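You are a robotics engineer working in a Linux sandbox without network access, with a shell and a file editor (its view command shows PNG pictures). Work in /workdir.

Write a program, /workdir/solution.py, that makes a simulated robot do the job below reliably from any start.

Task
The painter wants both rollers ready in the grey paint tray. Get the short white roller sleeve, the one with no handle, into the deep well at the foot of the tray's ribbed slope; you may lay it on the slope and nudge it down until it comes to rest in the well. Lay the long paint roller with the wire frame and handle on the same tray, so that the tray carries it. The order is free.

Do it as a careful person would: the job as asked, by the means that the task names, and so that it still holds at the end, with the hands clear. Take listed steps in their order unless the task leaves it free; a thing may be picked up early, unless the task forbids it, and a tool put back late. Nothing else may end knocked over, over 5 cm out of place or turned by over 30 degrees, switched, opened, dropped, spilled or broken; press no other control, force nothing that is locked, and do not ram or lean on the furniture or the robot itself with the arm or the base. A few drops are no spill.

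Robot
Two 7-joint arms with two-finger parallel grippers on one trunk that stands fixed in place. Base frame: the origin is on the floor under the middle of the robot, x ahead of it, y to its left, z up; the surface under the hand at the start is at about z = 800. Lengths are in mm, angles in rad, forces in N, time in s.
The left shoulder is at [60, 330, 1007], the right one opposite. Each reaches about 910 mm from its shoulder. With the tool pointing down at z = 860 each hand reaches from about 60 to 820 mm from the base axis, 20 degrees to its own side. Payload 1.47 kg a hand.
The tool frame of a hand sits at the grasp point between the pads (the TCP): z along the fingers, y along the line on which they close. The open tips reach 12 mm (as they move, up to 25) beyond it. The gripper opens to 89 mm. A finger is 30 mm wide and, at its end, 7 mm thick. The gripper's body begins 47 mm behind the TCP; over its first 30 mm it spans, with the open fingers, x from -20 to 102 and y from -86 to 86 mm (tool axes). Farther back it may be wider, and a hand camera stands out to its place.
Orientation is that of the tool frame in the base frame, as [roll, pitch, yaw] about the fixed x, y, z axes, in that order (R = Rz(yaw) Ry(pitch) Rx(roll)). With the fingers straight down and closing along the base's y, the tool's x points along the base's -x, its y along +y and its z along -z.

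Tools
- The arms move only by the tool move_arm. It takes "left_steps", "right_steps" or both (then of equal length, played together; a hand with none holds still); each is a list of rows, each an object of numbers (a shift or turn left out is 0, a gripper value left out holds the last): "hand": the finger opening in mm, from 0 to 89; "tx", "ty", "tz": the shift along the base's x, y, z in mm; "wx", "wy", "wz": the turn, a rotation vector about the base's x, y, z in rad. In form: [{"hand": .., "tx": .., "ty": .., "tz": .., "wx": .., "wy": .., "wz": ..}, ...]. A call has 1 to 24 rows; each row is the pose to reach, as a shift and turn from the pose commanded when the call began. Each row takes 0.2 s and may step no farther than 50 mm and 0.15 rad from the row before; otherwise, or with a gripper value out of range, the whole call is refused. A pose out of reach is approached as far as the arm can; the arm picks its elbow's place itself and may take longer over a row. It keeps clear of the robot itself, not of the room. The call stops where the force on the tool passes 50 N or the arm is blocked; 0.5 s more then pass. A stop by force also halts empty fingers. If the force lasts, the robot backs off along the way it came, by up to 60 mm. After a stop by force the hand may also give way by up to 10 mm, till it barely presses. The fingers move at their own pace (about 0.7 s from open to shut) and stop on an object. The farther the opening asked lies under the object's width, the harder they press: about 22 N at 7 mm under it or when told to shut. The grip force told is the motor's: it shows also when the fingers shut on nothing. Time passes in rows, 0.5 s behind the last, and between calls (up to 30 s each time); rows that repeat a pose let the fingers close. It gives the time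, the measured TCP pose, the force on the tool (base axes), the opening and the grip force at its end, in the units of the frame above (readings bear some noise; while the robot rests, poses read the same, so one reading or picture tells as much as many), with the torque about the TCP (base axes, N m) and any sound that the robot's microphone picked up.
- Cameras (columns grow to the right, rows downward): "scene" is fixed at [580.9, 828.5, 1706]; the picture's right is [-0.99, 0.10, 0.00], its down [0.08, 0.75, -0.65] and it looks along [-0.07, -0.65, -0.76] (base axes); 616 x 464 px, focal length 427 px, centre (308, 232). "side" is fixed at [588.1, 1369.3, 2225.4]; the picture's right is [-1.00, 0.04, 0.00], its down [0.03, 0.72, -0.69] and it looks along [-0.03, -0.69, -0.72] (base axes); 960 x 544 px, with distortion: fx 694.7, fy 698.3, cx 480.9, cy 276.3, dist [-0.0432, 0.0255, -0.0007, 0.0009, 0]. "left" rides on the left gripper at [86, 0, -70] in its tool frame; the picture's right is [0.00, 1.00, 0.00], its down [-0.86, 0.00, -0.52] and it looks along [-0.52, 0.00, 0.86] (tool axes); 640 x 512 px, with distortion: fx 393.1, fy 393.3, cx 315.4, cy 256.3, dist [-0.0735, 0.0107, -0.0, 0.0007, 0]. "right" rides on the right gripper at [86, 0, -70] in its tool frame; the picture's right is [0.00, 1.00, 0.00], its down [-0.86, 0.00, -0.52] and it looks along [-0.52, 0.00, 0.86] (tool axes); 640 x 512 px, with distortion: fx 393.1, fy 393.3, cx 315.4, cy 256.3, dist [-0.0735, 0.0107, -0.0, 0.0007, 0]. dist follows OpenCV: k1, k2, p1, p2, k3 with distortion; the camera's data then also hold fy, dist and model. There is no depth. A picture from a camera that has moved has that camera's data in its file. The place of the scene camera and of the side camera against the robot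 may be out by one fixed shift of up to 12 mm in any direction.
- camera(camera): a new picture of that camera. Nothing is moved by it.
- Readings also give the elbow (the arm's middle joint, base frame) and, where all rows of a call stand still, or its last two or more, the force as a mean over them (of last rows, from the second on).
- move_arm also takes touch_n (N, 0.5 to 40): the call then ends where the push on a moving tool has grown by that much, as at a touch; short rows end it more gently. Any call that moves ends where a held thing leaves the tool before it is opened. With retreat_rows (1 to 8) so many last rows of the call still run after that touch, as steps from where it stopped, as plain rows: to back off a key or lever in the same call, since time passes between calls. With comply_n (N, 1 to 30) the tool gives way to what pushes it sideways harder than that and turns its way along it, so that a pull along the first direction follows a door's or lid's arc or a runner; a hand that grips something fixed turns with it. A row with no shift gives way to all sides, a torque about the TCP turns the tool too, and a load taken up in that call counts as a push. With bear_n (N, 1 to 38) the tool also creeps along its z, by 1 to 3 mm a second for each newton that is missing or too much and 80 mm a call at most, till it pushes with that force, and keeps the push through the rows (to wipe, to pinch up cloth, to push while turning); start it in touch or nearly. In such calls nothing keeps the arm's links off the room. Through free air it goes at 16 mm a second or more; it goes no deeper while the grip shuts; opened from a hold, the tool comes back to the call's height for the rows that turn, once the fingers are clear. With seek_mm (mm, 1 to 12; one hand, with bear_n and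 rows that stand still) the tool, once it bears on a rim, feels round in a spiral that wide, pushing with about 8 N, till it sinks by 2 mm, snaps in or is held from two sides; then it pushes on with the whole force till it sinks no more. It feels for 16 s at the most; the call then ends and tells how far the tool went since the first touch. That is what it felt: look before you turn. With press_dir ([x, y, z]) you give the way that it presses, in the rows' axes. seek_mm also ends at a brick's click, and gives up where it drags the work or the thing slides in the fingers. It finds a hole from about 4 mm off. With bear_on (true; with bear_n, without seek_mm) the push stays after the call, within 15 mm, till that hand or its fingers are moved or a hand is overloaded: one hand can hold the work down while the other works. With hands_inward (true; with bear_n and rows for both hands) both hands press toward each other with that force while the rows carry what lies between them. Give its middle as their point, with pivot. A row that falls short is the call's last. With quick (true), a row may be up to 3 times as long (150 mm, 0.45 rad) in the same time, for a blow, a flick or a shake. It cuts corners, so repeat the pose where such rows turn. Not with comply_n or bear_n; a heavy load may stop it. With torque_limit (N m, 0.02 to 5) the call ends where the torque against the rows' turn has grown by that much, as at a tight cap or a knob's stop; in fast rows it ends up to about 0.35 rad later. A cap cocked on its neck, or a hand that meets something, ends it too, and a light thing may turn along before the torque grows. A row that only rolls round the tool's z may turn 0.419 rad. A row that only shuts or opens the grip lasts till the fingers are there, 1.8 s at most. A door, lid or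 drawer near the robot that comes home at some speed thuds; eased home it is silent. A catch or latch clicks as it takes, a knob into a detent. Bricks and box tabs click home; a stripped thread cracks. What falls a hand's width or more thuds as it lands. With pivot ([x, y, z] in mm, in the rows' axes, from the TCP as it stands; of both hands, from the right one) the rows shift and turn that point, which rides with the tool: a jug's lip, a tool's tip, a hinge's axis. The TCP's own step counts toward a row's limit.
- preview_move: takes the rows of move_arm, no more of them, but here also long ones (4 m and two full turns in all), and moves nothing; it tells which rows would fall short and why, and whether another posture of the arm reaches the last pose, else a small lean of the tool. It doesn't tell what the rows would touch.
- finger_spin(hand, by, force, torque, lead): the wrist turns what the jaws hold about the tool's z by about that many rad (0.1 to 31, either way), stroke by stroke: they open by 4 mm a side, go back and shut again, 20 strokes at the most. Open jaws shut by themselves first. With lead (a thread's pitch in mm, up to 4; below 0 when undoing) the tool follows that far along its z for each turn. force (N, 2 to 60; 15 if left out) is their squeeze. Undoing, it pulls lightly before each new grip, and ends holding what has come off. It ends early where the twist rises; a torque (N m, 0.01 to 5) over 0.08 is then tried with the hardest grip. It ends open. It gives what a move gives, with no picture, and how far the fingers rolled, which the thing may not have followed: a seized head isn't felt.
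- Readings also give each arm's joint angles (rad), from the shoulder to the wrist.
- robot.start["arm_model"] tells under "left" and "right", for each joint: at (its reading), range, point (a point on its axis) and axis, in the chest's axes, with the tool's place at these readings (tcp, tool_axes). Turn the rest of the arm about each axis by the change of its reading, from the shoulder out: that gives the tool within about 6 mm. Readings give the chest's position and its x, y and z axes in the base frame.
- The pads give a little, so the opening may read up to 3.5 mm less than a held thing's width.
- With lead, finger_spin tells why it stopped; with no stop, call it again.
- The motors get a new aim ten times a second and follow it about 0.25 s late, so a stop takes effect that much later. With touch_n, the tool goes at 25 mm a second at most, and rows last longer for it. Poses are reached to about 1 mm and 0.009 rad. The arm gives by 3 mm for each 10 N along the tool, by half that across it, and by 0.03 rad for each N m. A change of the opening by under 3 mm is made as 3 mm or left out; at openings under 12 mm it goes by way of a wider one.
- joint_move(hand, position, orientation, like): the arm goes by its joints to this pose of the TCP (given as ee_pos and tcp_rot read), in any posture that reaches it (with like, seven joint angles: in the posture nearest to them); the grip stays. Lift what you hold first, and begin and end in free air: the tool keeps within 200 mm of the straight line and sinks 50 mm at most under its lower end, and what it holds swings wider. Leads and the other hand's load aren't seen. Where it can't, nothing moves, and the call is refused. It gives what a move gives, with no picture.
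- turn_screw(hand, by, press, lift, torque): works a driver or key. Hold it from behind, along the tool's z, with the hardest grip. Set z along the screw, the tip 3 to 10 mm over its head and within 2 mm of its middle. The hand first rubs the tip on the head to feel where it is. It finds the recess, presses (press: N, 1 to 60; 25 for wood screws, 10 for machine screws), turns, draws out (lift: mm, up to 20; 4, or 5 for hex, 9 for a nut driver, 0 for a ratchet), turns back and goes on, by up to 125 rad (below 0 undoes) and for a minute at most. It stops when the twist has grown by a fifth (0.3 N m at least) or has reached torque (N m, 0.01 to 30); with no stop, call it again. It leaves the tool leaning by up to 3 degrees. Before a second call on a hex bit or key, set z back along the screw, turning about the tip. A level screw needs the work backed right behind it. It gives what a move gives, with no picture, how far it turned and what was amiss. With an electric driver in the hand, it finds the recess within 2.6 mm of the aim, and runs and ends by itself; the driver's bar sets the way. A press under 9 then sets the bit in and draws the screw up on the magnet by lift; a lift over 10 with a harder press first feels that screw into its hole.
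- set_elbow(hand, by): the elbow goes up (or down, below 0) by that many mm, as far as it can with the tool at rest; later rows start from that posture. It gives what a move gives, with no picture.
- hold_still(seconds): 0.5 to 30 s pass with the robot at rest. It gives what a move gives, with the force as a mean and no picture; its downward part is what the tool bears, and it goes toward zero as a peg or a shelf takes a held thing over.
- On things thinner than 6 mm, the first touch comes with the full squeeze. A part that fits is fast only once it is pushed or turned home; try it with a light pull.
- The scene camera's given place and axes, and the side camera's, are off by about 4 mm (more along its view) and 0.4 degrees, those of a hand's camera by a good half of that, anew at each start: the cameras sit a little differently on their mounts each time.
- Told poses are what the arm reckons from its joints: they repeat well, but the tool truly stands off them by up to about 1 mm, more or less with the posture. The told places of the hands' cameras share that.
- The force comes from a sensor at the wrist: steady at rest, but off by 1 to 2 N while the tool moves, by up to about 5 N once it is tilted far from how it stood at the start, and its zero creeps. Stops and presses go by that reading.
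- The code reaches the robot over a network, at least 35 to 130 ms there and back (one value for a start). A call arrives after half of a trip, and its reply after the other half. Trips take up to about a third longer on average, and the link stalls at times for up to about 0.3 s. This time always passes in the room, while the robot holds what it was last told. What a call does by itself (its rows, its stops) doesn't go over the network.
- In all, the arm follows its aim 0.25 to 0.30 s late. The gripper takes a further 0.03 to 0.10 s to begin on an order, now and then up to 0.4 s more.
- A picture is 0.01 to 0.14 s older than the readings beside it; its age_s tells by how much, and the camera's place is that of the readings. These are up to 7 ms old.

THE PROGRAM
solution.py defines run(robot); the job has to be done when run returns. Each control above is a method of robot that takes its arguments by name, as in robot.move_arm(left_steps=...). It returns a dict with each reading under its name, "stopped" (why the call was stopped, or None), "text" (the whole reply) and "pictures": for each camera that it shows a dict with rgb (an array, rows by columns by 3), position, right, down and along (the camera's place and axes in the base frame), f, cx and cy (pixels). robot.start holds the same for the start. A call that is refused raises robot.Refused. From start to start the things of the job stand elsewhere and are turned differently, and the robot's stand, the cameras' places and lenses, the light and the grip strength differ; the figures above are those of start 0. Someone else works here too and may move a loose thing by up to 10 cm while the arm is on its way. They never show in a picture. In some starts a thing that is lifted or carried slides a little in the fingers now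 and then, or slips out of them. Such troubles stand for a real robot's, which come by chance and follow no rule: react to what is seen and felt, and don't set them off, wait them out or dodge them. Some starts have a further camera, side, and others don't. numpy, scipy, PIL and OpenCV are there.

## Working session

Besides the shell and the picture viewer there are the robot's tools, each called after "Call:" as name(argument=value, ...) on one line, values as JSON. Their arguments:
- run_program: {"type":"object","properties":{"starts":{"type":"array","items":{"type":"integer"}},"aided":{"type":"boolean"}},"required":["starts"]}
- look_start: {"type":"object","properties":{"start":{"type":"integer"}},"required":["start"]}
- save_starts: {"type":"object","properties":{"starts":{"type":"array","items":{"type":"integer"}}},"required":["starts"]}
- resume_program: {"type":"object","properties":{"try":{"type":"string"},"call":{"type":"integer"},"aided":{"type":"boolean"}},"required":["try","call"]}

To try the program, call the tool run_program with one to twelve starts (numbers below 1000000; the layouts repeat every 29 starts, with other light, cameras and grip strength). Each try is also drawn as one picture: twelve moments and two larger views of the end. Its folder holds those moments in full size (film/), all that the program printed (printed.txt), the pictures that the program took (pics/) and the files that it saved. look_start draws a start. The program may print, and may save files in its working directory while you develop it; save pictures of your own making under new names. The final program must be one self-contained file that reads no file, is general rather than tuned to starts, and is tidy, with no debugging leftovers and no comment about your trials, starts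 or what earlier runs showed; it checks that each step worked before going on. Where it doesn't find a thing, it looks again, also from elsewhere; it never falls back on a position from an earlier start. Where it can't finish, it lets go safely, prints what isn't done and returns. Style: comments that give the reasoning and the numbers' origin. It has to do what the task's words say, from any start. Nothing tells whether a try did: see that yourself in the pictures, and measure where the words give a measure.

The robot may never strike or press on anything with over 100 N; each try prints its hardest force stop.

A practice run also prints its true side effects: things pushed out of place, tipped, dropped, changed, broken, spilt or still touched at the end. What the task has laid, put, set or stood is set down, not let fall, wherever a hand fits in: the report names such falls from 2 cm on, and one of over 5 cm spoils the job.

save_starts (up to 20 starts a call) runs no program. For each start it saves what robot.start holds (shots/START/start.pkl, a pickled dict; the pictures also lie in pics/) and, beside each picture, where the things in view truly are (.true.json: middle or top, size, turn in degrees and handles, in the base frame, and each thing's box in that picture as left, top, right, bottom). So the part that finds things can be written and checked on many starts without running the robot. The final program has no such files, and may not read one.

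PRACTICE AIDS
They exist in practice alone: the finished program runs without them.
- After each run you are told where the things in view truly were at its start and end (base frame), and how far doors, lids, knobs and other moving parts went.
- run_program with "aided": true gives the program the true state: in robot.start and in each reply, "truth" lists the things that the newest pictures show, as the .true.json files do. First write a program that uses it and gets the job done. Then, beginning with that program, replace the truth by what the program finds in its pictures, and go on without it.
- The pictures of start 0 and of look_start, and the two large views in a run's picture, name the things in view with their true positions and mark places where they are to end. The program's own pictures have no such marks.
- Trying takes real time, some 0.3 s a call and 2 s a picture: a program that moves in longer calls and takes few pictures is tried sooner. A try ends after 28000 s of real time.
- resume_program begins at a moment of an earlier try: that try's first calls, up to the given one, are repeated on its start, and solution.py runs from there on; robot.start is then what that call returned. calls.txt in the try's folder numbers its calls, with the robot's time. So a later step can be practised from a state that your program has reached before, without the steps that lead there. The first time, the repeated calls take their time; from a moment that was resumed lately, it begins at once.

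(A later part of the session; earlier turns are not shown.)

Call:
run_program(starts=[0,4,7,9,14,20], aided=true)

```text
start 0: the program ran to its end; ended at 175 s after 104 calls; force stops 0; side effects: none; picture: runs/009_start0/film.png
truly, at the start (base frame, mm): roller sleeve middle [638.0, -399.0, 850.0], turned -119.0 degrees; paint tray top [457.0, 307.0, 804.0], turned 98.0 degrees; paint roller middle [793.0, 304.0, 829.0], turned -1.0 degrees; paint tray middle [443.0, 411.0, 832.0], turned 98.0 degrees; paint brush middle [388.0, -42.0, 806.0], turned -85.0 degrees; dusting brush middle [388.0, -120.0, 806.0], turned -94.0 degrees; primer pot middle [590.0, 49.0, 840.0], turned -90.0 degrees; shelf board middle [490.0, -261.0, 809.0], turned -88.0 degrees; battery pack middle [430.0, -430.0, 926.0], turned -82.0 degrees; palm sander middle [430.0, -430.0, 851.0], turned -82.0 degrees
truly, at the end (base frame, mm): roller sleeve middle [414.0, 303.0, 824.0], turned -82.0 degrees; paint tray top [459.0, 307.0, 804.0], turned 98.0 degrees; paint roller middle [455.0, 365.0, 882.0], turned 98.0 degrees; paint tray middle [445.0, 411.0, 833.0], turned 98.0 degrees; battery pack middle [430.0, -430.0, 926.0], turned -82.0 degrees; palm sander middle [430.0, -430.0, 851.0], turned -82.0 degrees; shelf board middle [490.0, -261.0, 809.0], turned -88.0 degrees; sealant gun middle [435.0, -658.0, 817.0], turned 90.0 degrees; dusting brush middle [388.0, -120.0, 806.0], turned -94.0 degrees
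truly, parts that move: sander switch turns from -9 (shut) to 9 (open) degrees: -9 at the start, -9 to -9 on the way, -9 at the end; palm sander pack lock turns from 0 (shut) to 90 (open) degrees: 0 at the start, 0 to 0 on the way, 0 at the end; sealant gun trigger turns from 0 (shut) to 20 (open) degrees: -0 at the start, -0 to -0 on the way, -0 at the end
0.99, 0.14, 0.05]))) next ((0.69,[398.0, 298.0, 824.0]),(0.64,[445.0, 311.0, 864.0])) 2.0s
  search_bench (V12,V13) ((0.93,([415.7, 302.0, 820.2],[0.99, 0.14, -0.02]))) next ((0.48,[407.0, 309.0, 864.0]),(0.47,[433.0, 306.0, 861.0])) 0.6s
  search_tray V14(0.91,Tray(448.8,409.9,98.0)) 0.5s
  search_bench (V15,V16) ((0.97,([916.0, 307.8, 831.9],[0.0, 1.0, 0.01]))) next ((0.72,[912.0, 298.0, 844.0]),(0.61,[462.0, 416.0, 836.0])) 4.5s
  search_bench (V17,V18) ((0.98,([915.2, 307.7, 833.1],[0.01, 1.0, -0.01]))) next ((0.98,[915.0, 308.0, 833.0]),(0.66,[915.0, 297.0, 832.0])) 1.6s
  find_handle (0.63,([915.2, 307.7, 833.1],[0.01, 1.0, -0.01],[-1.0, 0.01, -0.04],-6.00)) 0.1s
  choose left(1.49,([810.4, 302.5, 838.4],z[0.39, -0.0, -0.92]x[0.92, -0.01, 0.39]),36.00,(2.50,10.00)) 3.3s
  take ([915.5, 307.9, 830.6],[0.0, 1.0, 0.01]) open 6.3 19.3s
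   V20 [77] t=129.6 truth sleeve[414, 303, 824]y-82t90 roller[455, 407, 982]y98t5 tray[445, 411, 833]y98t0
  search_tray V20(0.66,Tray(440.9,416.2,97.6)) 0.6s
  observe V20(0.68,Tray(440.8,416.0,97.5))Tray(440.9,416.2,97.6) 23.0s
  INHAND roller [97.1, -5.8, 41.7] true [97.1, -4.5, 32.1] yaw 98.0 tilt 5 nominal yaw 98
   [79] t=134.8 STOP stopped in row 6 (left hand): the force on the tool changed by as much as w [451.7, 382.0, 883.2] [619.0, 37.4, 1139.0] 6.3 88.4
  set_down ([450.6, 381.9, 881.6],z[-0.03, 0.31, -0.95]x[-0.12, 0.94, 0.31]) 13.5s
   [82] t=139.9 joint_move right [-0.037, -0.358, -0.037, 1.871, -0.012, 1.623, 0.017]
   V21 [85] t=145.4 truth sleeve[414, 303, 824]y-82t90 roller[455, 365, 882]y98t6 tray[445, 411, 833]y98t0
  search_bench (V21,V22) ((0.53,([551.5, 369.1, 845.7],[-0.08, 0.99, 0.09]))) next ((0.44,[571.0, 382.0, 888.0]),(0.34,[956.0, 2.0, 875.0])) 3.5s
  search_bench (V23,V24) ((1.00,([436.5, 481.3, 870.3],[0.99, 0.14, -0.02]))) next ((0.99,[437.0, 481.0, 871.0]),(0.73,[460.0, 485.0, 870.0])) 2.2s
  find_handle (0.87,([436.5, 481.3, 870.3],[0.99, 0.14, -0.02],[0.15, -0.98, 0.11],6.40)) 0.2s
  search_tray V25(0.81,Tray(449.0,410.1,98.0)) 0.9s
  search_bench (V26,V27) ((0.72,([374.7, 397.7, 834.7],[0.99, 0.16, 0.0]))) next ((0.71,[397.0, 298.0, 827.0]),(0.61,[407.0, 252.0, 861.0])) 2.0s
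  search_bench (V28,V29) ((0.94,([415.5, 300.9, 821.1],[0.99, 0.11, -0.1]))) next ((0.82,[412.0, 302.0, 827.0]),(0.66,[375.0, 400.0, 835.0])) 0.8s
  search_tray V30(0.81,Tray(448.7,410.4,97.9)) 0.6s
   [104] t=174.8 joint_move left [-0.068, -0.354, -0.014, 1.868, -0.003, 1.628, 0.002]
Both rollers are in the tray.

start 4: the program ran to its end; ended at 183 s after 121 calls; force stops 0; side effects: none; picture: runs/009_start4/film.png
truly, at the start (base frame, mm): roller sleeve middle [642.0, -399.0, 850.0], turned -86.0 degrees; paint tray top [342.0, 456.0, 804.0], turned -85.0 degrees; paint roller middle [703.0, 334.0, 829.0], turned -94.0 degrees; paint tray middle [351.0, 351.0, 832.0], turned -85.0 degrees; primer pot middle [540.0, 40.0, 840.0], turned -90.0 degrees; dusting brush middle [338.0, -129.0, 806.0], turned -94.0 degrees; paint brush middle [338.0, -51.0, 806.0], turned -85.0 degrees; shelf board middle [440.0, -270.0, 809.0], turned -88.0 degrees; tester pot middle [800.0, -75.0, 828.0], turned -98.0 degrees; tester pot middle [800.0, -150.0, 828.0], turned -84.0 degrees; tester pot middle [800.0, 0.0, 828.0], turned -94.0 degrees; tester pot middle [800.0, -225.0, 828.0], turned -105.0 degrees; battery pack middle [430.0, -480.0, 926.0], turned -82.0 degrees
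truly, at the end (base frame, mm): roller sleeve middle [396.0, 463.0, 824.0], turned 89.0 degrees; paint tray top [342.0, 456.0, 804.0], turned -85.0 degrees; paint roller middle [342.0, 402.0, 882.0], turned -85.0 degrees; paint tray middle [351.0, 351.0, 832.0], turned -85.0 degrees; battery pack middle [430.0, -480.0, 926.0], turned -82.0 degrees; palm sander middle [430.0, -480.0, 851.0], turned -82.0 degrees; shelf board middle [440.0, -270.0, 809.0], turned -88.0 degrees; dusting brush middle [338.0, -129.0, 806.0], turned -94.0 degrees; paint can middle [580.0, 640.0, 864.0], turned -90.0 degrees; sealant gun middle [435.0, -708.0, 817.0], turned 90.0 degrees
truly, parts that move: sander switch turns from -9 (shut) to 9 (open) degrees: -9 at the start, -9 to -9 on the way, -9 at the end
h (V16,V17) ((0.79,([394.2, 465.0, 822.1],[1.0, -0.02, 0.03]))) next ((0.72,[401.0, 465.0, 828.0]),(0.56,[408.0, 470.0, 833.0])) 1.1s
  search_bench (V18,V19) ((0.89,([394.9, 464.2, 819.8],[0.99, -0.02, -0.1]))) next ((0.71,[402.0, 463.0, 838.0]),(0.58,[438.0, 464.0, 833.0])) 0.6s
  search_tray V20(0.99,Tray(351.6,353.1,-85.1)) 0.5s
  search_bench (V21,V22) ((0.98,([701.6, 215.5, 830.4],[-1.0, 0.07, -0.0]))) next ((0.98,[701.0, 216.0, 831.0]),(0.69,[446.0, 305.0, 838.0])) 4.1s
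  search_bench (V23,V24) ((0.99,([698.5, 214.8, 830.2],[-1.0, 0.08, 0.01]))) next ((0.97,[700.0, 215.0, 829.0]),(0.97,[700.0, 215.0, 829.0])) 1.2s
  find_handle (0.66,([698.5, 214.8, 830.2],[-1.0, 0.08, 0.01],[0.07, 1.0, -0.06],4.00)) 0.2s
  choose left(0.00,([698.5, 214.8, 834.2],z[-0.01, 0.0, -1.0]x[1.0, -0.08, -0.01]),80.00,(50.00,62.00)) 3.1s
  take ([699.8, 214.6, 828.5],[-1.0, 0.07, -0.01]) open 57.6 25.1s
   V26 [94] t=144.0 truth sleeve[396, 463, 824]y89t90 roller[346, 352, 987]y-85t6 tray[351, 351, 833]y-85t0
  observe V26(0.52,Tray(346.1,353.7,-84.9))Tray(351.6,353.1,-85.1) 20.4s
  INHAND roller [-0.5, 0.0, 3.7] true [-0.3, -0.2, -9.4] yaw -85.0 tilt 6 nominal yaw -85
   [96] t=148.6 STOP stopped in row 6 (left hand): the force on the tool changed by as much as w [358.4, 282.6, 872.9] [521.4, -20.1, 1138.6] 57.6 88.8
  set_down ([358.2, 283.0, 875.5],z[-0.02, 0.1, -0.99]x[1.0, 0.09, -0.01]) 13.5s
   [99] t=153.9 joint_move right [-0.042, -0.354, -0.033, 1.869, -0.009, 1.628, 0.009]
   V27 [102] t=157.3 truth sleeve[396, 463, 824]y89t90 roller[342, 402, 882]y-85t6 tray[351, 351, 832]y-85t0
  search_bench (V27,V28) ((0.72,([391.3, 211.9, 859.9],[0.99, 0.11, 0.13]))) next ((0.71,[367.0, 208.0, 844.0]),(0.67,[384.0, 209.0, 846.0])) 3.2s
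  search_bench (V29,V30) ((0.96,([358.5, 284.1, 869.1],[1.0, 0.09, -0.0]))) next ((0.70,[374.0, 285.0, 870.0]),(0.67,[346.0, 283.0, 870.0])) 1.8s
  find_handle (0.67,([358.5, 284.1, 869.1],[1.0, 0.09, -0.0],[-0.09, 1.0, 0.01],-4.67)) 0.1s
  search_tray V31(0.94,Tray(351.6,352.9,-85.1)) 0.6s
  search_bench (V32,V33) ((0.88,([408.8, 464.6, 833.0],[0.98, 0.01, 0.22]))) next ((0.63,[295.0, 364.0, 871.0]),(0.61,[437.0, 465.0, 834.0])) 1.4s
  search_bench (V34,V35) ((0.82,([396.2, 463.9, 819.1],[1.0, -0.02, 0.04]))) next ((0.81,[407.0, 464.0, 828.0]),(0.49,[437.0, 462.0, 830.0])) 0.6s
  search_tray V36(0.94,Tray(351.6,352.5,-85.1)) 0.6s
   [121] t=182.9 joint_move left [-0.028, -0.354, -0.04, 1.868, -0.016, 1.627, 0.014]
Both rollers are in the tray.

start 7: the program ran to its end; ended at 234 s after 151 calls; force stops 0; side effects: none; picture: runs/009_start7/film.png
truly, at the start (base frame, mm): roller sleeve middle [663.0, -386.0, 850.0], turned -68.0 degrees; paint tray top [335.0, 179.0, 804.0], turned 86.0 degrees; paint roller middle [723.0, 324.0, 829.0], turned -59.0 degrees; paint tray middle [342.0, 284.0, 832.0], turned 86.0 degrees; dusting brush middle [364.0, -129.0, 806.0], turned -94.0 degrees; paint brush middle [364.0, -51.0, 806.0], turned -85.0 degrees; primer pot middle [566.0, 40.0, 840.0], turned -90.0 degrees; shelf board middle [466.0, -270.0, 809.0], turned -88.0 degrees; battery pack middle [430.0, -480.0, 926.0], turned -82.0 degrees
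truly, at the end (base frame, mm): roller sleeve middle [290.0, 183.0, 824.0], turned 86.0 degrees; paint tray top [335.0, 178.0, 804.0], turned 86.0 degrees; paint roller middle [341.0, 229.0, 882.0], turned 85.0 degrees; paint tray middle [342.0, 284.0, 832.0], turned 86.0 degrees; battery pack middle [430.0, -480.0, 926.0], turned -82.0 degrees; palm sander pack lock middle [438.0, -533.0, 894.0], turned to 0.0 degrees (shut 0.0, open 90.0); palm sander middle [430.0, -480.0, 851.0], turned -82.0 degrees; shelf board middle [466.0, -270.0, 809.0], turned -88.0 degrees; dusting brush middle [364.0, -129.0, 806.0], turned -94.0 degrees; paint can middle [580.0, 640.0, 864.0], turned -90.0 degrees; sealant gun middle [435.0, -708.0, 817.0], turned 90.0 degrees
truly, parts that move: palm sander pack lock turns from 0 (shut) to 90 (open) degrees: 0 at the start, 0 to 0 on the way, 0 at the end; sander switch turns from -9 (shut) to 9 (open) degrees: -9 at the start, -9 to -9 on the way, -9 at the end; sealant gun trigger turns from 0 (shut) to 20 (open) degrees: -0 at the start, -0 to -0 on the way, -0 at the end
2.1, 221.1, 831.2],[0.86, 0.52, -0.01]))) next ((1.00,[792.0, 221.0, 831.0]),(0.72,[473.0, 304.0, 892.0])) 4.7s
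  search_bench (V32,V33) ((0.99,([791.8, 220.5, 830.0],[0.86, 0.52, -0.01]))) next ((0.98,[792.0, 220.0, 830.0]),(0.52,[786.0, 231.0, 834.0])) 0.9s
  find_handle (0.68,([791.8, 220.5, 830.0],[0.86, 0.52, -0.01],[-0.52, 0.85, -0.11],-6.00)) 0.1s
  choose left(0.83,([790.6, 219.8, 833.7],z[0.3, 0.18, -0.94]x[0.8, 0.49, 0.35]),80.00,(50.00,62.00)) 2.4s
  take ([791.4, 220.7, 828.9],[0.86, 0.52, 0.02]) open 57.6 22.4s
   V35 [113] t=177.8 truth sleeve[289, 183, 824]y86t90 roller[347, 279, 974]y85t5 tray[342, 284, 833]y86t0
  observe V35(0.91,Tray(342.6,283.5,86.1))Tray(343.1,279.1,86.2) 19.8s
  INHAND roller [-0.8, -0.0, 6.0] true [-1.4, -0.1, 5.3] yaw 85.0 tilt 5 nominal yaw 86
   [115] t=181.5 STOP stopped in row 5 (left hand): the force on the tool changed by as much as w [349.5, 349.9, 892.4] [512.8, -93.8, 1138.8] 57.2 88.8
  set_down ([349.1, 349.7, 877.7],z[-0.34, -0.11, -0.93]x[-0.94, 0.11, 0.33]) 12.5s
   [118] t=187.3 joint_move right [-0.042, -0.356, -0.031, 1.869, -0.01, 1.627, 0.014]
   V36 [122] t=195.7 truth sleeve[290, 183, 824]y86t90 roller[341, 229, 882]y85t6 tray[342, 284, 832]y86t0
  search_bench (V36,V37) ((0.48,([438.8, 221.9, 850.1],[0.09, 0.99, 0.04]))) next ((0.37,[949.0, 23.0, 835.0]),(0.36,[955.0, 8.0, 820.0])) 3.7s
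  search_bench (V38,V39) ((0.99,([348.6, 344.2, 867.6],[-1.0, 0.09, 0.01]))) next ((0.98,[349.0, 344.0, 868.0]),(0.73,[370.0, 342.0, 868.0])) 1.7s
  find_handle (0.86,([348.6, 344.2, 867.6],[-1.0, 0.09, 0.01],[-0.09, -1.0, 0.04],-4.00)) 0.1s
  search_tray V40(0.85,Tray(343.9,279.0,86.1)) 0.7s
  search_bench (V41,V42) ((0.82,([274.2, 179.4, 824.5],[0.99, -0.07, 0.14]))) next ((0.72,[268.0, 281.0, 824.0]),(0.67,[281.0, 353.0, 878.0])) 1.4s
  search_bench (V43,V44) ((0.73,([266.6, 281.9, 823.1],[1.0, -0.07, -0.04]))) next ((0.72,[276.0, 180.0, 829.0]),(0.66,[262.0, 183.0, 869.0])) 0.6s
  search_tray V45(0.83,Tray(344.0,278.8,86.2)) 0.5s
  search_bench (V46,V47) ((0.89,([274.4, 181.1, 827.7],[0.99, -0.08, -0.09]))) next ((0.71,[269.0, 281.0, 824.0]),(0.61,[247.0, 282.0, 829.0])) 1.6s
  search_bench (V48,V49) ((0.77,([266.9, 281.8, 823.4],[1.0, -0.07, -0.03]))) next ((0.66,[278.0, 180.0, 828.0]),(0.66,[262.0, 183.0, 870.0])) 0.7s
  search_tray V50(0.83,Tray(344.0,279.1,86.2)) 0.6s
   [151] t=234.0 joint_move left [-0.035, -0.353, -0.035, 1.866, -0.014, 1.63, 0.019]
Not done: the sleeve isn't seen in the tray's well.

start 9: the program ran to its end; ended at 233 s after 141 calls; force stops 0; side effects: none; picture: runs/009_start9/film.png
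truly, at the start (base frame, mm): roller sleeve middle [630.0, -448.0, 850.0], turned -11.0 degrees; paint tray top [406.0, 163.0, 804.0], turned 87.0 degrees; paint roller middle [758.0, 224.0, 829.0], turned -174.0 degrees; paint tray middle [412.0, 268.0, 832.0], turned 87.0 degrees; paint brush middle [388.0, -82.0, 806.0], turned -85.0 degrees; dusting brush middle [388.0, -160.0, 806.0], turned -94.0 degrees; primer pot middle [590.0, 9.0, 840.0], turned -90.0 degrees; shelf board middle [490.0, -301.0, 809.0], turned -88.0 degrees; battery pack middle [430.0, -480.0, 926.0], turned -82.0 degrees
truly, at the end (base frame, mm): roller sleeve middle [358.0, 176.0, 824.0], turned 86.0 degrees; paint tray top [407.0, 163.0, 804.0], turned 87.0 degrees; paint roller middle [758.0, 224.0, 829.0], turned -174.0 degrees; paint tray middle [412.0, 268.0, 833.0], turned 87.0 degrees; battery pack middle [430.0, -480.0, 926.0], turned -82.0 degrees; palm sander pack lock middle [438.0, -533.0, 894.0], turned to 0.0 degrees (shut 0.0, open 90.0); palm sander middle [430.0, -480.0, 851.0], turned -82.0 degrees; shelf board middle [490.0, -301.0, 809.0], turned -88.0 degrees; dusting brush middle [388.0, -160.0, 806.0], turned -94.0 degrees; paint can middle [580.0, 640.0, 864.0], turned -90.0 degrees; paint brush middle [388.0, -82.0, 806.0], turned -85.0 degrees; sealant gun middle [435.0, -708.0, 817.0], turned 90.0 degrees
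truly, parts that move: palm sander pack lock turns from 0 (shut) to 90 (open) degrees: 0 at the start, 0 to 0 on the way, 0 at the end; sander switch turns from -9 (shut) to 9 (open) degrees: -9 at the start, -9 to -9 on the way, -9 at the end; sealant gun trigger turns from 0 (shut) to 20 (open) degrees: -0 at the start, -0 to -0 on the way, -0 at the end
0.57,[514.0, 206.0, 839.0])) 1.4s
  find_handle (0.72,([636.9, 202.6, 829.8],[-0.11, 0.99, -0.01],[0.99, 0.11, -0.06],5.71)) 0.1s
  search_tray V25(0.79,Tray(409.8,264.9,87.2)) 0.5s
  choose left(0.18,([636.9, 202.6, 833.8],z[0.0, -0.01, -1.0]x[-0.11, 0.99, -0.01]),80.00,(50.00,62.00)) 1.9s
it has been moved
  search_bench (V27,V28) ((0.99,([637.0, 202.4, 830.1],[-0.11, 0.99, -0.0]))) next ((0.71,[426.0, 270.0, 831.0]),(0.71,[426.0, 270.0, 832.0])) 4.3s
  search_bench (V29,V30) ((1.00,([636.8, 202.7, 829.9],[-0.11, 0.99, -0.0]))) next ((1.00,[637.0, 203.0, 830.0]),(0.58,[528.0, 232.0, 891.0])) 1.2s
  find_handle (0.70,([636.8, 202.7, 829.9],[-0.11, 0.99, -0.0],[0.99, 0.11, -0.05],6.00)) 0.1s
  search_tray V31(0.79,Tray(409.7,264.8,87.2)) 0.6s
  choose left(0.18,([636.8, 202.7, 833.9],z[0.0, -0.0, -1.0]x[-0.11, 0.99, -0.0]),80.00,(50.00,62.00)) 2.1s
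it has been moved
  search_bench (V33,V34) ((0.99,([636.7, 202.4, 830.3],[-0.11, 0.99, -0.0]))) next ((0.99,[637.0, 202.0, 831.0]),(0.72,[426.0, 270.0, 832.0])) 5.2s
  search_bench (V35,V36) ((1.00,([636.8, 202.6, 829.8],[-0.11, 0.99, -0.0]))) next ((1.00,[637.0, 203.0, 830.0]),(0.58,[528.0, 232.0, 893.0])) 1.0s
  find_handle (0.71,([636.8, 202.6, 829.8],[-0.11, 0.99, -0.0],[0.99, 0.11, -0.07],5.43)) 0.1s
  search_tray V37(0.81,Tray(410.1,264.6,87.2)) 0.6s
  choose left(0.18,([636.8, 202.6, 833.8],z[0.0, -0.0, -1.0]x[-0.11, 0.99, -0.0]),80.00,(50.00,62.00)) 1.9s
it has been moved
  search_bench (V39,V40) ((1.00,([636.7, 202.4, 829.8],[-0.11, 0.99, -0.0]))) next ((1.00,[637.0, 203.0, 831.0]),(0.71,[426.0, 270.0, 832.0])) 4.4s
  search_bench (V41,V42) ((1.00,([636.9, 202.7, 829.6],[-0.11, 0.99, -0.0]))) next ((1.00,[637.0, 203.0, 830.0]),(0.59,[514.0, 206.0, 840.0])) 1.3s
  find_handle (0.69,([636.9, 202.7, 829.6],[-0.11, 0.99, -0.0],[0.99, 0.11, -0.05],5.56)) 0.1s
  search_tray V43(0.80,Tray(410.1,264.9,87.2)) 0.5s
  choose left(0.18,([636.9, 202.7, 833.6],z[0.0, -0.0, -1.0]x[-0.11, 0.99, -0.0]),80.00,(50.00,62.00)) 1.9s
it has been moved
  search_bench (V45,V46) ((0.96,([355.2, 174.0, 821.0],[1.0, -0.07, -0.02]))) next ((0.66,[621.0, 270.0, 831.0]),(0.59,[618.0, 268.0, 837.0])) 1.6s
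  search_bench (V47,V48) ((0.94,([355.3, 174.4, 819.5],[1.0, -0.07, -0.07]))) next ((0.70,[360.0, 175.0, 828.0]),(0.58,[336.0, 267.0, 825.0])) 0.7s
  search_tray V49(0.81,Tray(410.1,264.9,87.2)) 0.5s
   [141] t=233.3 joint_move left [-0.042, -0.353, -0.03, 1.866, -0.012, 1.63, 0.012]
Not done: the long roller isn't seen on the tray.

start 14: the program ran to its end; ended at 251 s after 162 calls; force stops 0; side effects: none; picture: runs/009_start14/film.png
truly, at the start (base frame, mm): roller sleeve middle [646.0, -511.0, 850.0], turned 6.0 degrees; paint tray top [351.0, 383.0, 804.0], turned -89.0 degrees; paint roller middle [750.0, 250.0, 829.0], turned -35.0 degrees; paint tray middle [353.0, 278.0, 832.0], turned -89.0 degrees; paint brush middle [335.0, -101.0, 806.0], turned -85.0 degrees; dusting brush middle [335.0, -179.0, 806.0], turned -94.0 degrees; primer pot middle [537.0, -10.0, 840.0], turned -90.0 degrees; shelf board middle [437.0, -320.0, 809.0], turned -88.0 degrees; paint can middle [580.0, 590.0, 864.0], turned -90.0 degrees
truly, at the end (base frame, mm): roller sleeve middle [301.0, 381.0, 824.0], turned 91.0 degrees; paint tray top [353.0, 383.0, 804.0], turned -89.0 degrees; paint roller middle [344.0, 330.0, 882.0], turned -89.0 degrees; paint tray middle [354.0, 278.0, 833.0], turned -89.0 degrees; battery pack middle [430.0, -530.0, 926.0], turned -82.0 degrees; palm sander pack lock middle [438.0, -583.0, 894.0], turned to 0.0 degrees (shut 0.0, open 90.0); shelf board middle [437.0, -320.0, 809.0], turned -88.0 degrees; palm sander middle [430.0, -530.0, 851.0], turned -82.0 degrees; sander switch middle [435.0, -566.0, 855.0], turned to -9.0 degrees (shut -9.0, open 9.0); dusting brush middle [335.0, -179.0, 806.0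], turned -94.0 degrees; paint can middle [580.0, 590.0, 864.0], turned -90.0 degrees; paint brush middle [335.0, -101.0, 806.0], turned -85.0 degrees
truly, parts that move: palm sander pack lock turns from 0 (shut) to 90 (open) degrees: 0 at the start, 0 to 0 on the way, 0 at the end; sander switch turns from -9 (shut) to 9 (open) degrees: -9 at the start, -9 to -9 on the way, -9 at the end; sealant gun trigger turns from 0 (shut) to 20 (open) degrees: -0 at the start, -0 to -0 on the way, -0 at the end
, 833.0]),(0.68,[293.0, 384.0, 840.0])) 0.6s
   [107] t=154.1 joint_move right [-0.038, -0.354, -0.035, 1.868, -0.01, 1.627, 0.009]
  search_tray V39(0.77,Tray(352.6,282.1,-89.1)) 0.5s
  search_bench (V40,V41) ((0.97,([850.5, 189.2, 832.3],[0.57, 0.82, -0.01]))) next ((0.59,[846.0, 184.0, 836.0]),(0.54,[476.0, 253.0, 891.0])) 5.0s
  search_bench (V42,V43) ((0.94,([850.7, 188.8, 832.2],[0.57, 0.82, 0.01]))) next ((0.94,[851.0, 189.0, 832.0]),(0.73,[846.0, 183.0, 839.0])) 1.5s
  find_handle (0.70,([850.7, 188.8, 832.2],[0.57, 0.82, 0.01],[-0.82, 0.57, -0.08],-6.00)) 0.1s
  choose left(1.24,([763.4, 242.0, 830.8],z[0.17, -0.12, -0.98]x[0.8, -0.56, 0.2]),36.00,(2.50,10.00)) 3.2s
  take ([851.6, 188.4, 830.3],[0.57, 0.82, 0.01]) open 5.5 22.6s
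   V45 [131] t=200.8 truth sleeve[300, 382, 824]y91t90 roller[346, 280, 987]y-89t7 tray[354, 278, 833]y-89t0
  observe V45(0.70,Tray(348.9,276.2,-88.5))Tray(352.6,282.1,-89.1) 19.2s
  INHAND roller [100.7, -6.9, 18.7] true [103.3, -7.3, 5.2] yaw -89.0 tilt 7 nominal yaw -89
   [133] t=205.3 STOP stopped in row 6 (left hand): the force on the tool changed by as much as w [344.0, 313.8, 880.3] [523.0, -90.3, 1139.2] 5.5 88.3
  set_down ([345.4, 313.8, 882.3],z[-0.01, -0.08, -1.0]x[0.02, -1.0, 0.08]) 14.4s
   [136] t=210.8 joint_move right [-0.044, -0.349, -0.031, 1.861, -0.01, 1.632, 0.01]
   V46 [139] t=216.3 truth sleeve[301, 381, 824]y91t90 roller[344, 330, 882]y-89t6 tray[354, 278, 833]y-89t0
  search_bench (V46,V47) ((0.31,([951.7, 356.4, 841.9],[-0.02, 1.0, 0.08]))) next ((0.29,[956.0, 365.0, 825.0]),(0.28,[945.0, -8.0, 876.0])) 2.9s
  search_bench (V48,V49) ((0.48,([430.3, 343.1, 827.6],[0.01, 1.0, 0.06]))) next ((0.45,[460.0, 261.0, 868.0]),(0.42,[932.0, 241.0, 879.0])) 4.4s
  search_bench (V50,V51) ((0.98,([350.8, 213.1, 871.0],[1.0, 0.0, -0.05]))) next ((0.77,[374.0, 213.0, 869.0]),(0.65,[373.0, 285.0, 875.0])) 1.7s
  find_handle (0.75,([350.8, 213.1, 871.0],[1.0, 0.0, -0.05],[-0.0, 1.0, 0.01],-10.86)) 0.1s
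  search_tray V52(0.83,Tray(352.9,279.9,-89.1)) 0.5s
  search_bench (V53,V54) ((0.71,([417.3, 392.2, 806.7],[1.0, 0.01, -0.04]))) next ((0.64,[284.0, 383.0, 825.0]),(0.61,[275.0, 382.0, 830.0])) 1.4s
  search_bench (V55,V56) ((0.76,([419.1, 392.4, 808.4],[1.0, 0.02, -0.01]))) next ((0.55,[297.0, 383.0, 824.0]),(0.42,[408.0, 374.0, 878.0])) 0.6s
  search_tray V57(0.88,Tray(353.4,280.2,-89.2)) 0.6s
   [162] t=251.1 joint_move left [-0.038, -0.354, -0.035, 1.868, -0.012, 1.63, 0.012]
Both rollers are in the tray.

start 20: the program ran to its end; ended at 182 s after 123 calls; force stops 0; side effects: none; picture: runs/009_start20/film.png
truly, at the start (base frame, mm): roller sleeve middle [683.0, -439.0, 850.0], turned 10.0 degrees; paint tray top [397.0, 264.0, 804.0], turned 79.0 degrees; paint roller middle [739.0, 303.0, 829.0], turned 92.0 degrees; paint tray middle [417.0, 368.0, 832.0], turned 79.0 degrees; paint brush middle [396.0, -51.0, 806.0], turned -85.0 degrees; dusting brush middle [396.0, -129.0, 806.0], turned -94.0 degrees; primer pot middle [598.0, 40.0, 840.0], turned -90.0 degrees; shelf board middle [498.0, -270.0, 809.0], turned -88.0 degrees
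truly, at the end (base frame, mm): roller sleeve middle [358.0, 289.0, 824.0], turned 79.0 degrees; paint tray top [398.0, 264.0, 804.0], turned 79.0 degrees; paint roller middle [415.0, 321.0, 882.0], turned 79.0 degrees; paint tray middle [418.0, 368.0, 832.0], turned 79.0 degrees; battery pack middle [480.0, -480.0, 926.0], turned -82.0 degrees; palm sander pack lock middle [488.0, -533.0, 894.0], turned to 0.0 degrees (shut 0.0, open 90.0); palm sander middle [480.0, -480.0, 851.0], turned -82.0 degrees; shelf board middle [498.0, -270.0, 809.0], turned -88.0 degrees; dusting brush middle [396.0, -129.0, 806.0], turned -94.0 degrees; sealant gun middle [485.0, -708.0, 817.0], turned 90.0 degrees
truly, parts that move: palm sander pack lock turns from 0 (shut) to 90 (open) degrees: 0 at the start, 0 to 0 on the way, 0 at the end; sealant gun trigger turns from 0 (shut) to 20 (open) degrees: -0 at the start, -0 to -0 on the way, -0 at the end; sander switch turns from -9 (shut) to 9 (open) degrees: -9 at the start, -9 to -9 on the way, -9 at the end; stirrer paddle turns from 0 (shut) to 360 (open) degrees: 0 at the start, 0 to 0 on the way, 0 at the end
h_bench (V21,V22) ((1.00,([732.9, 424.2, 833.5],[1.0, 0.03, -0.0]))) next ((1.00,[733.0, 424.0, 834.0]),(0.54,[770.0, 425.0, 834.0])) 3.6s
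  search_bench (V23,V24) ((0.99,([732.1, 426.0, 831.1],[1.0, 0.03, -0.01]))) next ((0.99,[732.0, 426.0, 831.0]),(0.58,[699.0, 425.0, 830.0])) 0.9s
  find_handle (0.71,([732.1, 426.0, 831.1],[1.0, 0.03, -0.01],[0.03, -1.0, -0.02],6.00)) 0.1s
  choose left(0.13,([731.7, 426.0, 835.1],z[0.11, 0.0, -0.99]x[0.99, 0.03, 0.11]),80.00,(50.00,62.00)) 2.2s
  take ([732.0, 425.1, 831.7],[1.0, 0.03, 0.02]) open 57.5 27.4s
   V26 [86] t=130.4 truth sleeve[358, 288, 824]y79t90 roller[425, 369, 978]y79t4 tray[418, 368, 833]y79t0
  observe V26(0.86,Tray(417.4,364.6,79.6))Tray(421.3,370.2,79.2) 21.1s
  INHAND roller [0.1, 0.0, 3.3] true [-1.7, -0.1, -0.9] yaw 79.0 tilt 4 nominal yaw 79
   [88] t=134.7 STOP stopped in row 6 (left hand): the force on the tool changed by as much as w [435.1, 439.6, 876.8] [591.6, -2.8, 1138.9] 57.5 88.8
  set_down ([434.1, 439.3, 875.1],z[0.08, -0.08, -0.99]x[0.98, -0.18, 0.09]) 13.3s
   [91] t=139.9 joint_move right [-0.038, -0.356, -0.038, 1.869, -0.009, 1.627, 0.007]
   V27 [94] t=143.0 truth sleeve[358, 289, 824]y79t90 roller[415, 321, 882]y79t6 tray[418, 368, 832]y79t0
  search_bench (V27,V28) ((0.80,([460.1, 436.2, 869.5],[-0.98, 0.19, 0.03]))) next ((0.79,[461.0, 436.0, 870.0]),(0.77,[418.0, 445.0, 870.0])) 4.3s
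  search_bench (V29,V30) ((0.99,([434.9, 441.8, 872.0],[-0.98, 0.19, 0.01]))) next ((0.99,[435.0, 442.0, 872.0]),(0.99,[435.0, 442.0, 872.0])) 2.6s
  find_handle (0.77,([434.9, 441.8, 872.0],[-0.98, 0.19, 0.01],[-0.19, -0.98, -0.02],-4.75)) 0.1s
  search_tray V31(0.92,Tray(421.2,370.6,79.3)) 0.7s
  search_bench (V32,V33) ((0.76,([350.1, 301.1, 871.7],[-0.98, 0.19, 0.0]))) next ((0.76,[335.0, 233.0, 863.0]),(0.70,[341.0, 294.0, 825.0])) 2.1s
  search_bench (V34,V35) ((0.75,([350.3, 302.8, 867.7],[-0.98, 0.21, 0.02]))) next ((0.72,[358.0, 290.0, 818.0]),(0.66,[351.0, 378.0, 852.0])) 0.9s
  search_tray V36(0.88,Tray(421.5,370.4,79.2)) 0.6s
  search_bench (V37,V38) ((0.77,([348.8, 302.8, 876.2],[-0.98, 0.18, 0.0]))) next ((0.77,[334.0, 234.0, 865.0]),(0.70,[340.0, 294.0, 827.0])) 1.4s
  search_bench (V39,V40) ((0.72,([357.7, 290.3, 818.5],[-0.96, 0.2, 0.18]))) next ((0.65,[350.0, 300.0, 866.0]),(0.64,[346.0, 288.0, 864.0])) 0.7s
  search_tray V41(0.90,Tray(421.5,370.5,79.3)) 0.5s
   [123] t=182.0 joint_move left [-0.033, -0.353, -0.038, 1.866, -0.014, 1.628, 0.012]
Both rollers are in the tray.
```

```bash
cd /workdir; for s in 4 7 14 20 9 0; do echo == $s; grep -v "search_bench\|joint_move\|search_tray\|find_handle" runs/009_start$s/printed.txt | cut -c1-210 | head -32; done
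```

```text
== 4
   V0 [4] t=10.1 truth sleeve[642, -399, 850]y-86t0 roller[703, 334, 829]y-94t0 tray[351, 351, 832]y-85t0
  choose right(0.00,([644.5, -397.8, 878.6],z[-0.0, 0.0, -1.0]x[0.99, -0.12, -0.0]),74.00,(24.00,44.00)) 2.0s
  take ([644.0, -398.7, 843.2],[0.01, -0.01, 1.0]) open 32.4 21.6s
   V6 [25] t=42.8 truth sleeve[540, -67, 969]y6t46 roller[703, 334, 829]y-94t0 tray[351, 351, 832]y-85t0
  INHAND right [-0.8, 0.0, 35.8] true [-2.4, 0.2, 28.9] yaw 6.0 tilt 46 nominal tilt 45
   V8 [36] t=60.2 truth sleeve[293, 448, 953]y-86t95 roller[703, 334, 829]y-94t0 tray[351, 351, 832]y-85t0
  observe V8(0.94,Tray(345.6,354.9,-84.8))Tray(351.7,352.7,-85.1) 8.1s
  INHAND left [-19.2, 0.0, 7.3] true [-24.3, 0.3, 12.5] yaw -86.0 tilt 95 nominal tilt 90
   [40] t=66.0 STOP stopped in row 8 (left hand): the force on the tool changed by as much as w [317.4, 450.1, 838.3] [522.5, -20.8, 1138.9] 32.4 88.8
  set_down ([317.4, 450.2, 831.2],z[-0.0, -0.0, -1.0]x[1.0, 0.09, -0.0]) 15.6s
   V10 [45] t=71.4 truth sleeve[293, 448, 824]y-85t90 roller[703, 334, 829]y-94t0 tray[351, 351, 833]y-85t0
  choose left(0.01,([288.6, 450.1, 844.7],z[-0.15, -0.01, -0.99]x[0.99, 0.07, -0.16]),56.00,(24.00,44.00)) 1.4s
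the left hand didn't get hold
   V16 [66] t=98.0 truth sleeve[396, 463, 824]y89t90 roller[703, 334, 829]y-94t0 tray[351, 351, 833]y-85t0
  choose left(0.00,([698.5, 214.8, 834.2],z[-0.01, 0.0, -1.0]x[1.0, -0.08, -0.01]),80.00,(50.00,62.00)) 3.1s
  take ([699.8, 214.6, 828.5],[-1.0, 0.07, -0.01]) open 57.6 25.1s
   V26 [94] t=144.0 truth sleeve[396, 463, 824]y89t90 roller[346, 352, 987]y-85t6 tray[351, 351, 833]y-85t0
  observe V26(0.52,Tray(346.1,353.7,-84.9))Tray(351.6,353.1,-85.1) 20.4s
  INHAND roller [-0.5, 0.0, 3.7] true [-0.3, -0.2, -9.4] yaw -85.0 tilt 6 nominal yaw -85
   [96] t=148.6 STOP stopped in row 6 (left hand): the force on the tool changed by as much as w [358.4, 282.6, 872.9] [521.4, -20.1, 1138.6] 57.6 88.8
  set_down ([358.2, 283.0, 875.5],z[-0.02, 0.1, -0.99]x[1.0, 0.09, -0.01]) 13.5s
   V27 [102] t=157.3 truth sleeve[396, 463, 824]y89t90 roller[342, 402, 882]y-85t6 tray[351, 351, 832]y-85t0
Both rollers are in the tray.
== 7
   V0 [4] t=8.9 truth sleeve[663, -386, 850]y-68t0 roller[723, 324, 829]y-59t0 tray[342, 284, 832]y86t0
  choose right(0.00,([662.1, -387.0, 879.5],z[0.0, -0.0, -1.0]x[1.0, -0.09, 0.0]),74.00,(24.00,44.00)) 1.8s
  take ([661.9, -386.7, 845.5],[0.01, 0.0, 1.0]) open 32.4 21.6s
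   [21] t=32.1 STOP stopped in row 22 (right hand): the held thing left the tool; the commanded [368.2, 338.3, 1246.8] [554.3, -121.0, 989.7] 88.8 0.0
   SOUND [('heard', 'thud')]
the right hand lost what it held
   V6 [25] t=38.0 truth sleeve[536, -152, 820]y-5t90 roller[723, 324, 829]y-59t0 tray[342, 284, 832]y86t0
  choose left(0.04,([535.3, -153.7, 822.9],z[-0.0, -0.01, -1.0]x[-0.08, -1.0, 0.01]),56.00,(24.00,44.00)) 0.3s
  take ([534.8, -153.4, 815.7],[0.07, 1.0, 0.01]) open 32.0 26.6s
   V23 [71] t=105.5 truth sleeve[290, 183, 955]y86t89 roller[723, 324, 829]y-59t0 tray[342, 284, 832]y86t0
  observe V23(0.69,Tray(341.5,284.1,86.0))Tray(344.0,279.6,86.1) 18.8s
  INHAND left [-1.3, 0.0, 10.1] true [-3.1, 0.4, 9.4] yaw 86.0 tilt 89 nominal tilt 90
   [75] t=111.3 STOP stopped in row 8 (left hand): the force on the tool changed by as much as w [293.2, 182.4, 833.7] [585.1, -51.8, 1138.6] 32.4 88.8
  set_down ([293.2, 182.9, 834.2],z[0.03, -0.0, -1.0]x[1.0, -0.07, 0.03]) 16.4s
   V25 [81] t=119.5 truth sleeve[289, 183, 824]y86t90 roller[723, 324, 829]y-59t0 tray[342, 284, 833]y86t0
  choose left(0.83,([790.6, 219.8, 833.7],z[0.3, 0.18, -0.94]x[0.8, 0.49, 0.35]),80.00,(50.00,62.00)) 2.4s
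  take ([791.4, 220.7, 828.9],[0.86, 0.52, 0.02]) open 57.6 22.4s
   V35 [113] t=177.8 truth sleeve[289, 183, 824]y86t90 roller[347, 279, 974]y85t5 tray[342, 284, 833]y86t0
  observe V35(0.91,Tray(342.6,283.5,86.1))Tray(343.1,279.1,86.2) 19.8s
  INHAND roller [-0.8, -0.0, 6.0] true [-1.4, -0.1, 5.3] yaw 85.0 tilt 5 nominal yaw 86
   [115] t=181.5 STOP stopped in row 5 (left hand): the force on the tool changed by as much as w [349.5, 349.9, 892.4] [512.8, -93.8, 1138.8] 57.2 88.8
  set_down ([349.1, 349.7, 877.7],z[-0.34, -0.11, -0.93]x[-0.94, 0.11, 0.33]) 12.5s
   V36 [122] t=195.7 truth sleeve[290, 183, 824]y86t90 roller[341, 229, 882]y85t6 tray[342, 284, 832]y86t0
Not done: the sleeve isn't seen in the tray's well.
== 14
   V0 [4] t=9.3 truth sleeve[646, -511, 850]y6t0 roller[750, 250, 829]y-35t0 tray[353, 278, 832]y-89t0
  choose right(0.00,([645.4, -509.8, 880.2],z[-0.0, 0.0, -1.0]x[0.96, -0.29, -0.0]),74.00,(24.00,44.00)) 1.5s
  take ([645.1, -510.1, 845.3],[0.01, -0.0, 1.0]) open 32.4 19.2s
   V31 [80] t=113.2 truth sleeve[541, -63, 969]y121t45 roller[750, 250, 829]y-35t0 tray[353, 278, 832]y-89t0
  INHAND right [0.2, 0.0, 34.1] true [1.4, 0.9, 29.4] yaw 121.0 tilt 45 nominal tilt 45
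   V33 [91] t=131.0 truth sleeve[301, 380, 958]y92t91 roller[750, 250, 829]y-35t0 tray[353, 278, 832]y-89t0
  observe V33(0.89,Tray(347.6,277.3,-88.4))Tray(351.9,281.9,-89.1) 9.4s
  INHAND left [-20.4, -1.1, 7.0] true [-24.8, 0.0, 6.8] yaw 92.0 tilt 91 nominal tilt 90
   [95] t=137.1 STOP stopped in row 8 (left hand): the force on the tool changed by as much as w [325.6, 380.6, 830.2] [522.7, -91.2, 1138.9] 31.9 88.3
  set_down ([325.7, 380.4, 831.0],z[0.0, 0.0, -1.0]x[1.0, 0.02, 0.0]) 19.3s
   V35 [100] t=142.7 truth sleeve[300, 382, 824]y91t90 roller[750, 250, 829]y-35t0 tray[354, 278, 833]y-89t0
  choose left(1.24,([763.4, 242.0, 830.8],z[0.17, -0.12, -0.98]x[0.8, -0.56, 0.2]),36.00,(2.50,10.00)) 3.2s
  take ([851.6, 188.4, 830.3],[0.57, 0.82, 0.01]) open 5.5 22.6s
   V45 [131] t=200.8 truth sleeve[300, 382, 824]y91t90 roller[346, 280, 987]y-89t7 tray[354, 278, 833]y-89t0
  observe V45(0.70,Tray(348.9,276.2,-88.5))Tray(352.6,282.1,-89.1) 19.2s
  INHAND roller [100.7, -6.9, 18.7] true [103.3, -7.3, 5.2] yaw -89.0 tilt 7 nominal yaw -89
   [133] t=205.3 STOP stopped in row 6 (left hand): the force on the tool changed by as much as w [344.0, 313.8, 880.3] [523.0, -90.3, 1139.2] 5.5 88.3
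  set_down ([345.4, 313.8, 882.3],z[-0.01, -0.08, -1.0]x[0.02, -1.0, 0.08]) 14.4s
   V46 [139] t=216.3 truth sleeve[301, 381, 824]y91t90 roller[344, 330, 882]y-89t6 tray[354, 278, 833]y-89t0
Both rollers are in the tray.
== 20
   V0 [4] t=8.9 truth sleeve[683, -439, 850]y10t0 roller[739, 303, 829]y92t0 tray[417, 368, 832]y79t0
  choose right(0.00,([683.1, -440.0, 883.7],z[-0.0, 0.0, -1.0]x[0.98, -0.17, -0.0]),74.00,(24.00,44.00)) 1.4s
  take ([683.0, -440.3, 848.2],[0.0, -0.0, 1.0]) open 33.2 19.0s
   V12 [37] t=53.8 truth sleeve[540, -62, 965]y118t45 roller[739, 303, 829]y92t0 tray[417, 368, 832]y79t0
  INHAND right [0.2, -0.0, 34.8] true [0.1, 0.2, 33.2] yaw 118.0 tilt 45 nominal tilt 45
   V14 [48] t=71.5 truth sleeve[357, 280, 958]y81t90 roller[739, 303, 829]y92t0 tray[417, 368, 832]y79t0
  observe V14(0.67,Tray(417.0,365.1,79.2))Tray(420.8,370.3,79.3) 7.3s
  INHAND left [-19.5, 0.0, 7.5] true [-20.7, 0.2, 7.3] yaw 81.0 tilt 90 nominal tilt 90
   [52] t=77.4 STOP stopped in row 8 (left hand): the force on the tool changed by as much as w [377.4, 276.3, 831.0] [591.7, -3.4, 1139.7] 32.3 88.8
  set_down ([377.0, 276.8, 831.5],z[-0.0, 0.0, -1.0]x[0.98, -0.19, -0.0]) 15.2s
   V16 [58] t=85.2 truth sleeve[358, 288, 824]y79t90 roller[739, 303, 829]y92t0 tray[418, 368, 833]y79t0
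  choose left(0.13,([731.7, 426.0, 835.1],z[0.11, 0.0, -0.99]x[0.99, 0.03, 0.11]),80.00,(50.00,62.00)) 2.2s
  take ([732.0, 425.1, 831.7],[1.0, 0.03, 0.02]) open 57.5 27.4s
   V26 [86] t=130.4 truth sleeve[358, 288, 824]y79t90 roller[425, 369, 978]y79t4 tray[418, 368, 833]y79t0
  observe V26(0.86,Tray(417.4,364.6,79.6))Tray(421.3,370.2,79.2) 21.1s
  INHAND roller [0.1, 0.0, 3.3] true [-1.7, -0.1, -0.9] yaw 79.0 tilt 4 nominal yaw 79
   [88] t=134.7 STOP stopped in row 6 (left hand): the force on the tool changed by as much as w [435.1, 439.6, 876.8] [591.6, -2.8, 1138.9] 57.5 88.8
  set_down ([434.1, 439.3, 875.1],z[0.08, -0.08, -0.99]x[0.98, -0.18, 0.09]) 13.3s
   V27 [94] t=143.0 truth sleeve[358, 289, 824]y79t90 roller[415, 321, 882]y79t6 tray[418, 368, 832]y79t0
Both rollers are in the tray.
== 9
   V0 [4] t=9.8 truth sleeve[630, -448, 850]y-11t0 roller[758, 224, 829]y-174t0 tray[412, 268, 832]y87t0
  choose right(0.00,([631.3, -448.5, 881.4],z[0.0, 0.01, -1.0]x[0.98, -0.2, -0.0]),74.00,(24.00,44.00)) 1.3s
  take ([631.1, -448.8, 846.9],[0.01, -0.02, 1.0]) open 32.8 24.7s
   V12 [37] t=60.0 truth sleeve[540, -63, 967]y91t45 roller[758, 224, 829]y-174t0 tray[412, 268, 832]y87t0
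  INHAND right [0.3, 0.0, 34.0] true [-0.4, -0.2, 30.8] yaw 91.0 tilt 45 nominal tilt 45
   V14 [48] t=78.6 truth sleeve[358, 167, 957]y118t90 roller[758, 224, 829]y-174t0 tray[412, 268, 832]y87t0
  observe V14(0.61,Tray(409.3,269.8,87.2))Tray(410.1,264.7,87.2) 8.9s
  INHAND left [-20.5, 0.4, 7.8] true [-22.6, 0.5, 8.4] yaw 118.0 tilt 90 nominal tilt 90
   [52] t=84.9 STOP stopped in row 8 (left hand): the force on the tool changed by as much as w [381.4, 166.4, 832.1] [580.3, -109.0, 1138.5] 32.5 88.7
  set_down ([380.9, 166.3, 831.6],z[-0.01, 0.0, -1.0]x[1.0, -0.05, -0.01]) 15.8s
   V16 [58] t=93.5 truth sleeve[358, 176, 824]y86t90 roller[758, 224, 829]y-174t0 tray[412, 268, 833]y87t0
  choose left(0.18,([636.9, 202.6, 833.8],z[0.0, -0.01, -1.0]x[-0.11, 0.99, -0.01]),80.00,(50.00,62.00)) 1.9s
it has been moved
  choose left(0.18,([636.8, 202.7, 833.9],z[0.0, -0.0, -1.0]x[-0.11, 0.99, -0.0]),80.00,(50.00,62.00)) 2.1s
it has been moved
  choose left(0.18,([636.8, 202.6, 833.8],z[0.0, -0.0, -1.0]x[-0.11, 0.99, -0.0]),80.00,(50.00,62.00)) 1.9s
it has been moved
  choose left(0.18,([636.9, 202.7, 833.6],z[0.0, -0.0, -1.0]x[-0.11, 0.99, -0.0]),80.00,(50.00,62.00)) 1.9s
it has been moved
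Not done: the long roller isn't seen on the tray.
== 0
   V0 [4] t=9.1 truth sleeve[638, -399, 850]y-119t0 roller[793, 304, 829]y-1t0 tray[443, 411, 832]y98t0
  choose right(0.00,([641.4, -396.6, 880.6],z[0.0, -0.0, -1.0]x[0.99, -0.11, 0.01]),74.00,(24.00,44.00)) 1.4s
  take ([641.5, -396.2, 845.9],[0.0, 0.0, 1.0]) open 33.6 20.0s
   V6 [25] t=41.9 truth sleeve[541, -65, 965]y-17t45 roller[793, 304, 829]y-1t0 tray[443, 411, 832]y98t0
  INHAND right [-0.1, 0.0, 34.4] true [-3.3, 0.7, 30.1] yaw -17.0 tilt 45 nominal tilt 45
   V8 [36] t=59.9 truth sleeve[413, 303, 955]y-83t90 roller[793, 304, 829]y-1t0 tray[443, 411, 832]y98t0
  observe V8(0.48,Tray(439.3,414.9,97.2))Tray(446.7,410.2,97.8) 10.9s
  INHAND left [-19.9, -0.5, 7.2] true [-22.8, 0.7, 9.8] yaw -83.0 tilt 90 nominal tilt 90
   [40] t=66.3 STOP stopped in row 8 (left hand): the force on the tool changed by as much as w [436.5, 307.8, 833.6] [617.7, 37.4, 1138.5] 33.2 88.8
  set_down ([435.6, 307.2, 831.1],z[-0.01, -0.0, -1.0]x[0.99, 0.14, -0.01]) 15.6s
   V10 [46] t=74.3 truth sleeve[414, 303, 824]y-82t90 roller[793, 304, 829]y-1t0 tray[445, 411, 833]y98t0
  choose left(1.49,([810.4, 302.5, 838.4],z[0.39, -0.0, -0.92]x[0.92, -0.01, 0.39]),36.00,(2.50,10.00)) 3.3s
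  take ([915.5, 307.9, 830.6],[0.0, 1.0, 0.01]) open 6.3 19.3s
   V20 [77] t=129.6 truth sleeve[414, 303, 824]y-82t90 roller[455, 407, 982]y98t5 tray[445, 411, 833]y98t0
  observe V20(0.68,Tray(440.8,416.0,97.5))Tray(440.9,416.2,97.6) 23.0s
  INHAND roller [97.1, -5.8, 41.7] true [97.1, -4.5, 32.1] yaw 98.0 tilt 5 nominal yaw 98
   [79] t=134.8 STOP stopped in row 6 (left hand): the force on the tool changed by as much as w [451.7, 382.0, 883.2] [619.0, 37.4, 1139.0] 6.3 88.4
  set_down ([450.6, 381.9, 881.6],z[-0.03, 0.31, -0.95]x[-0.12, 0.94, 0.31]) 13.5s
   V21 [85] t=145.4 truth sleeve[414, 303, 824]y-82t90 roller[455, 365, 882]y98t6 tray[445, 411, 833]y98t0
Both rollers are in the tray.
```

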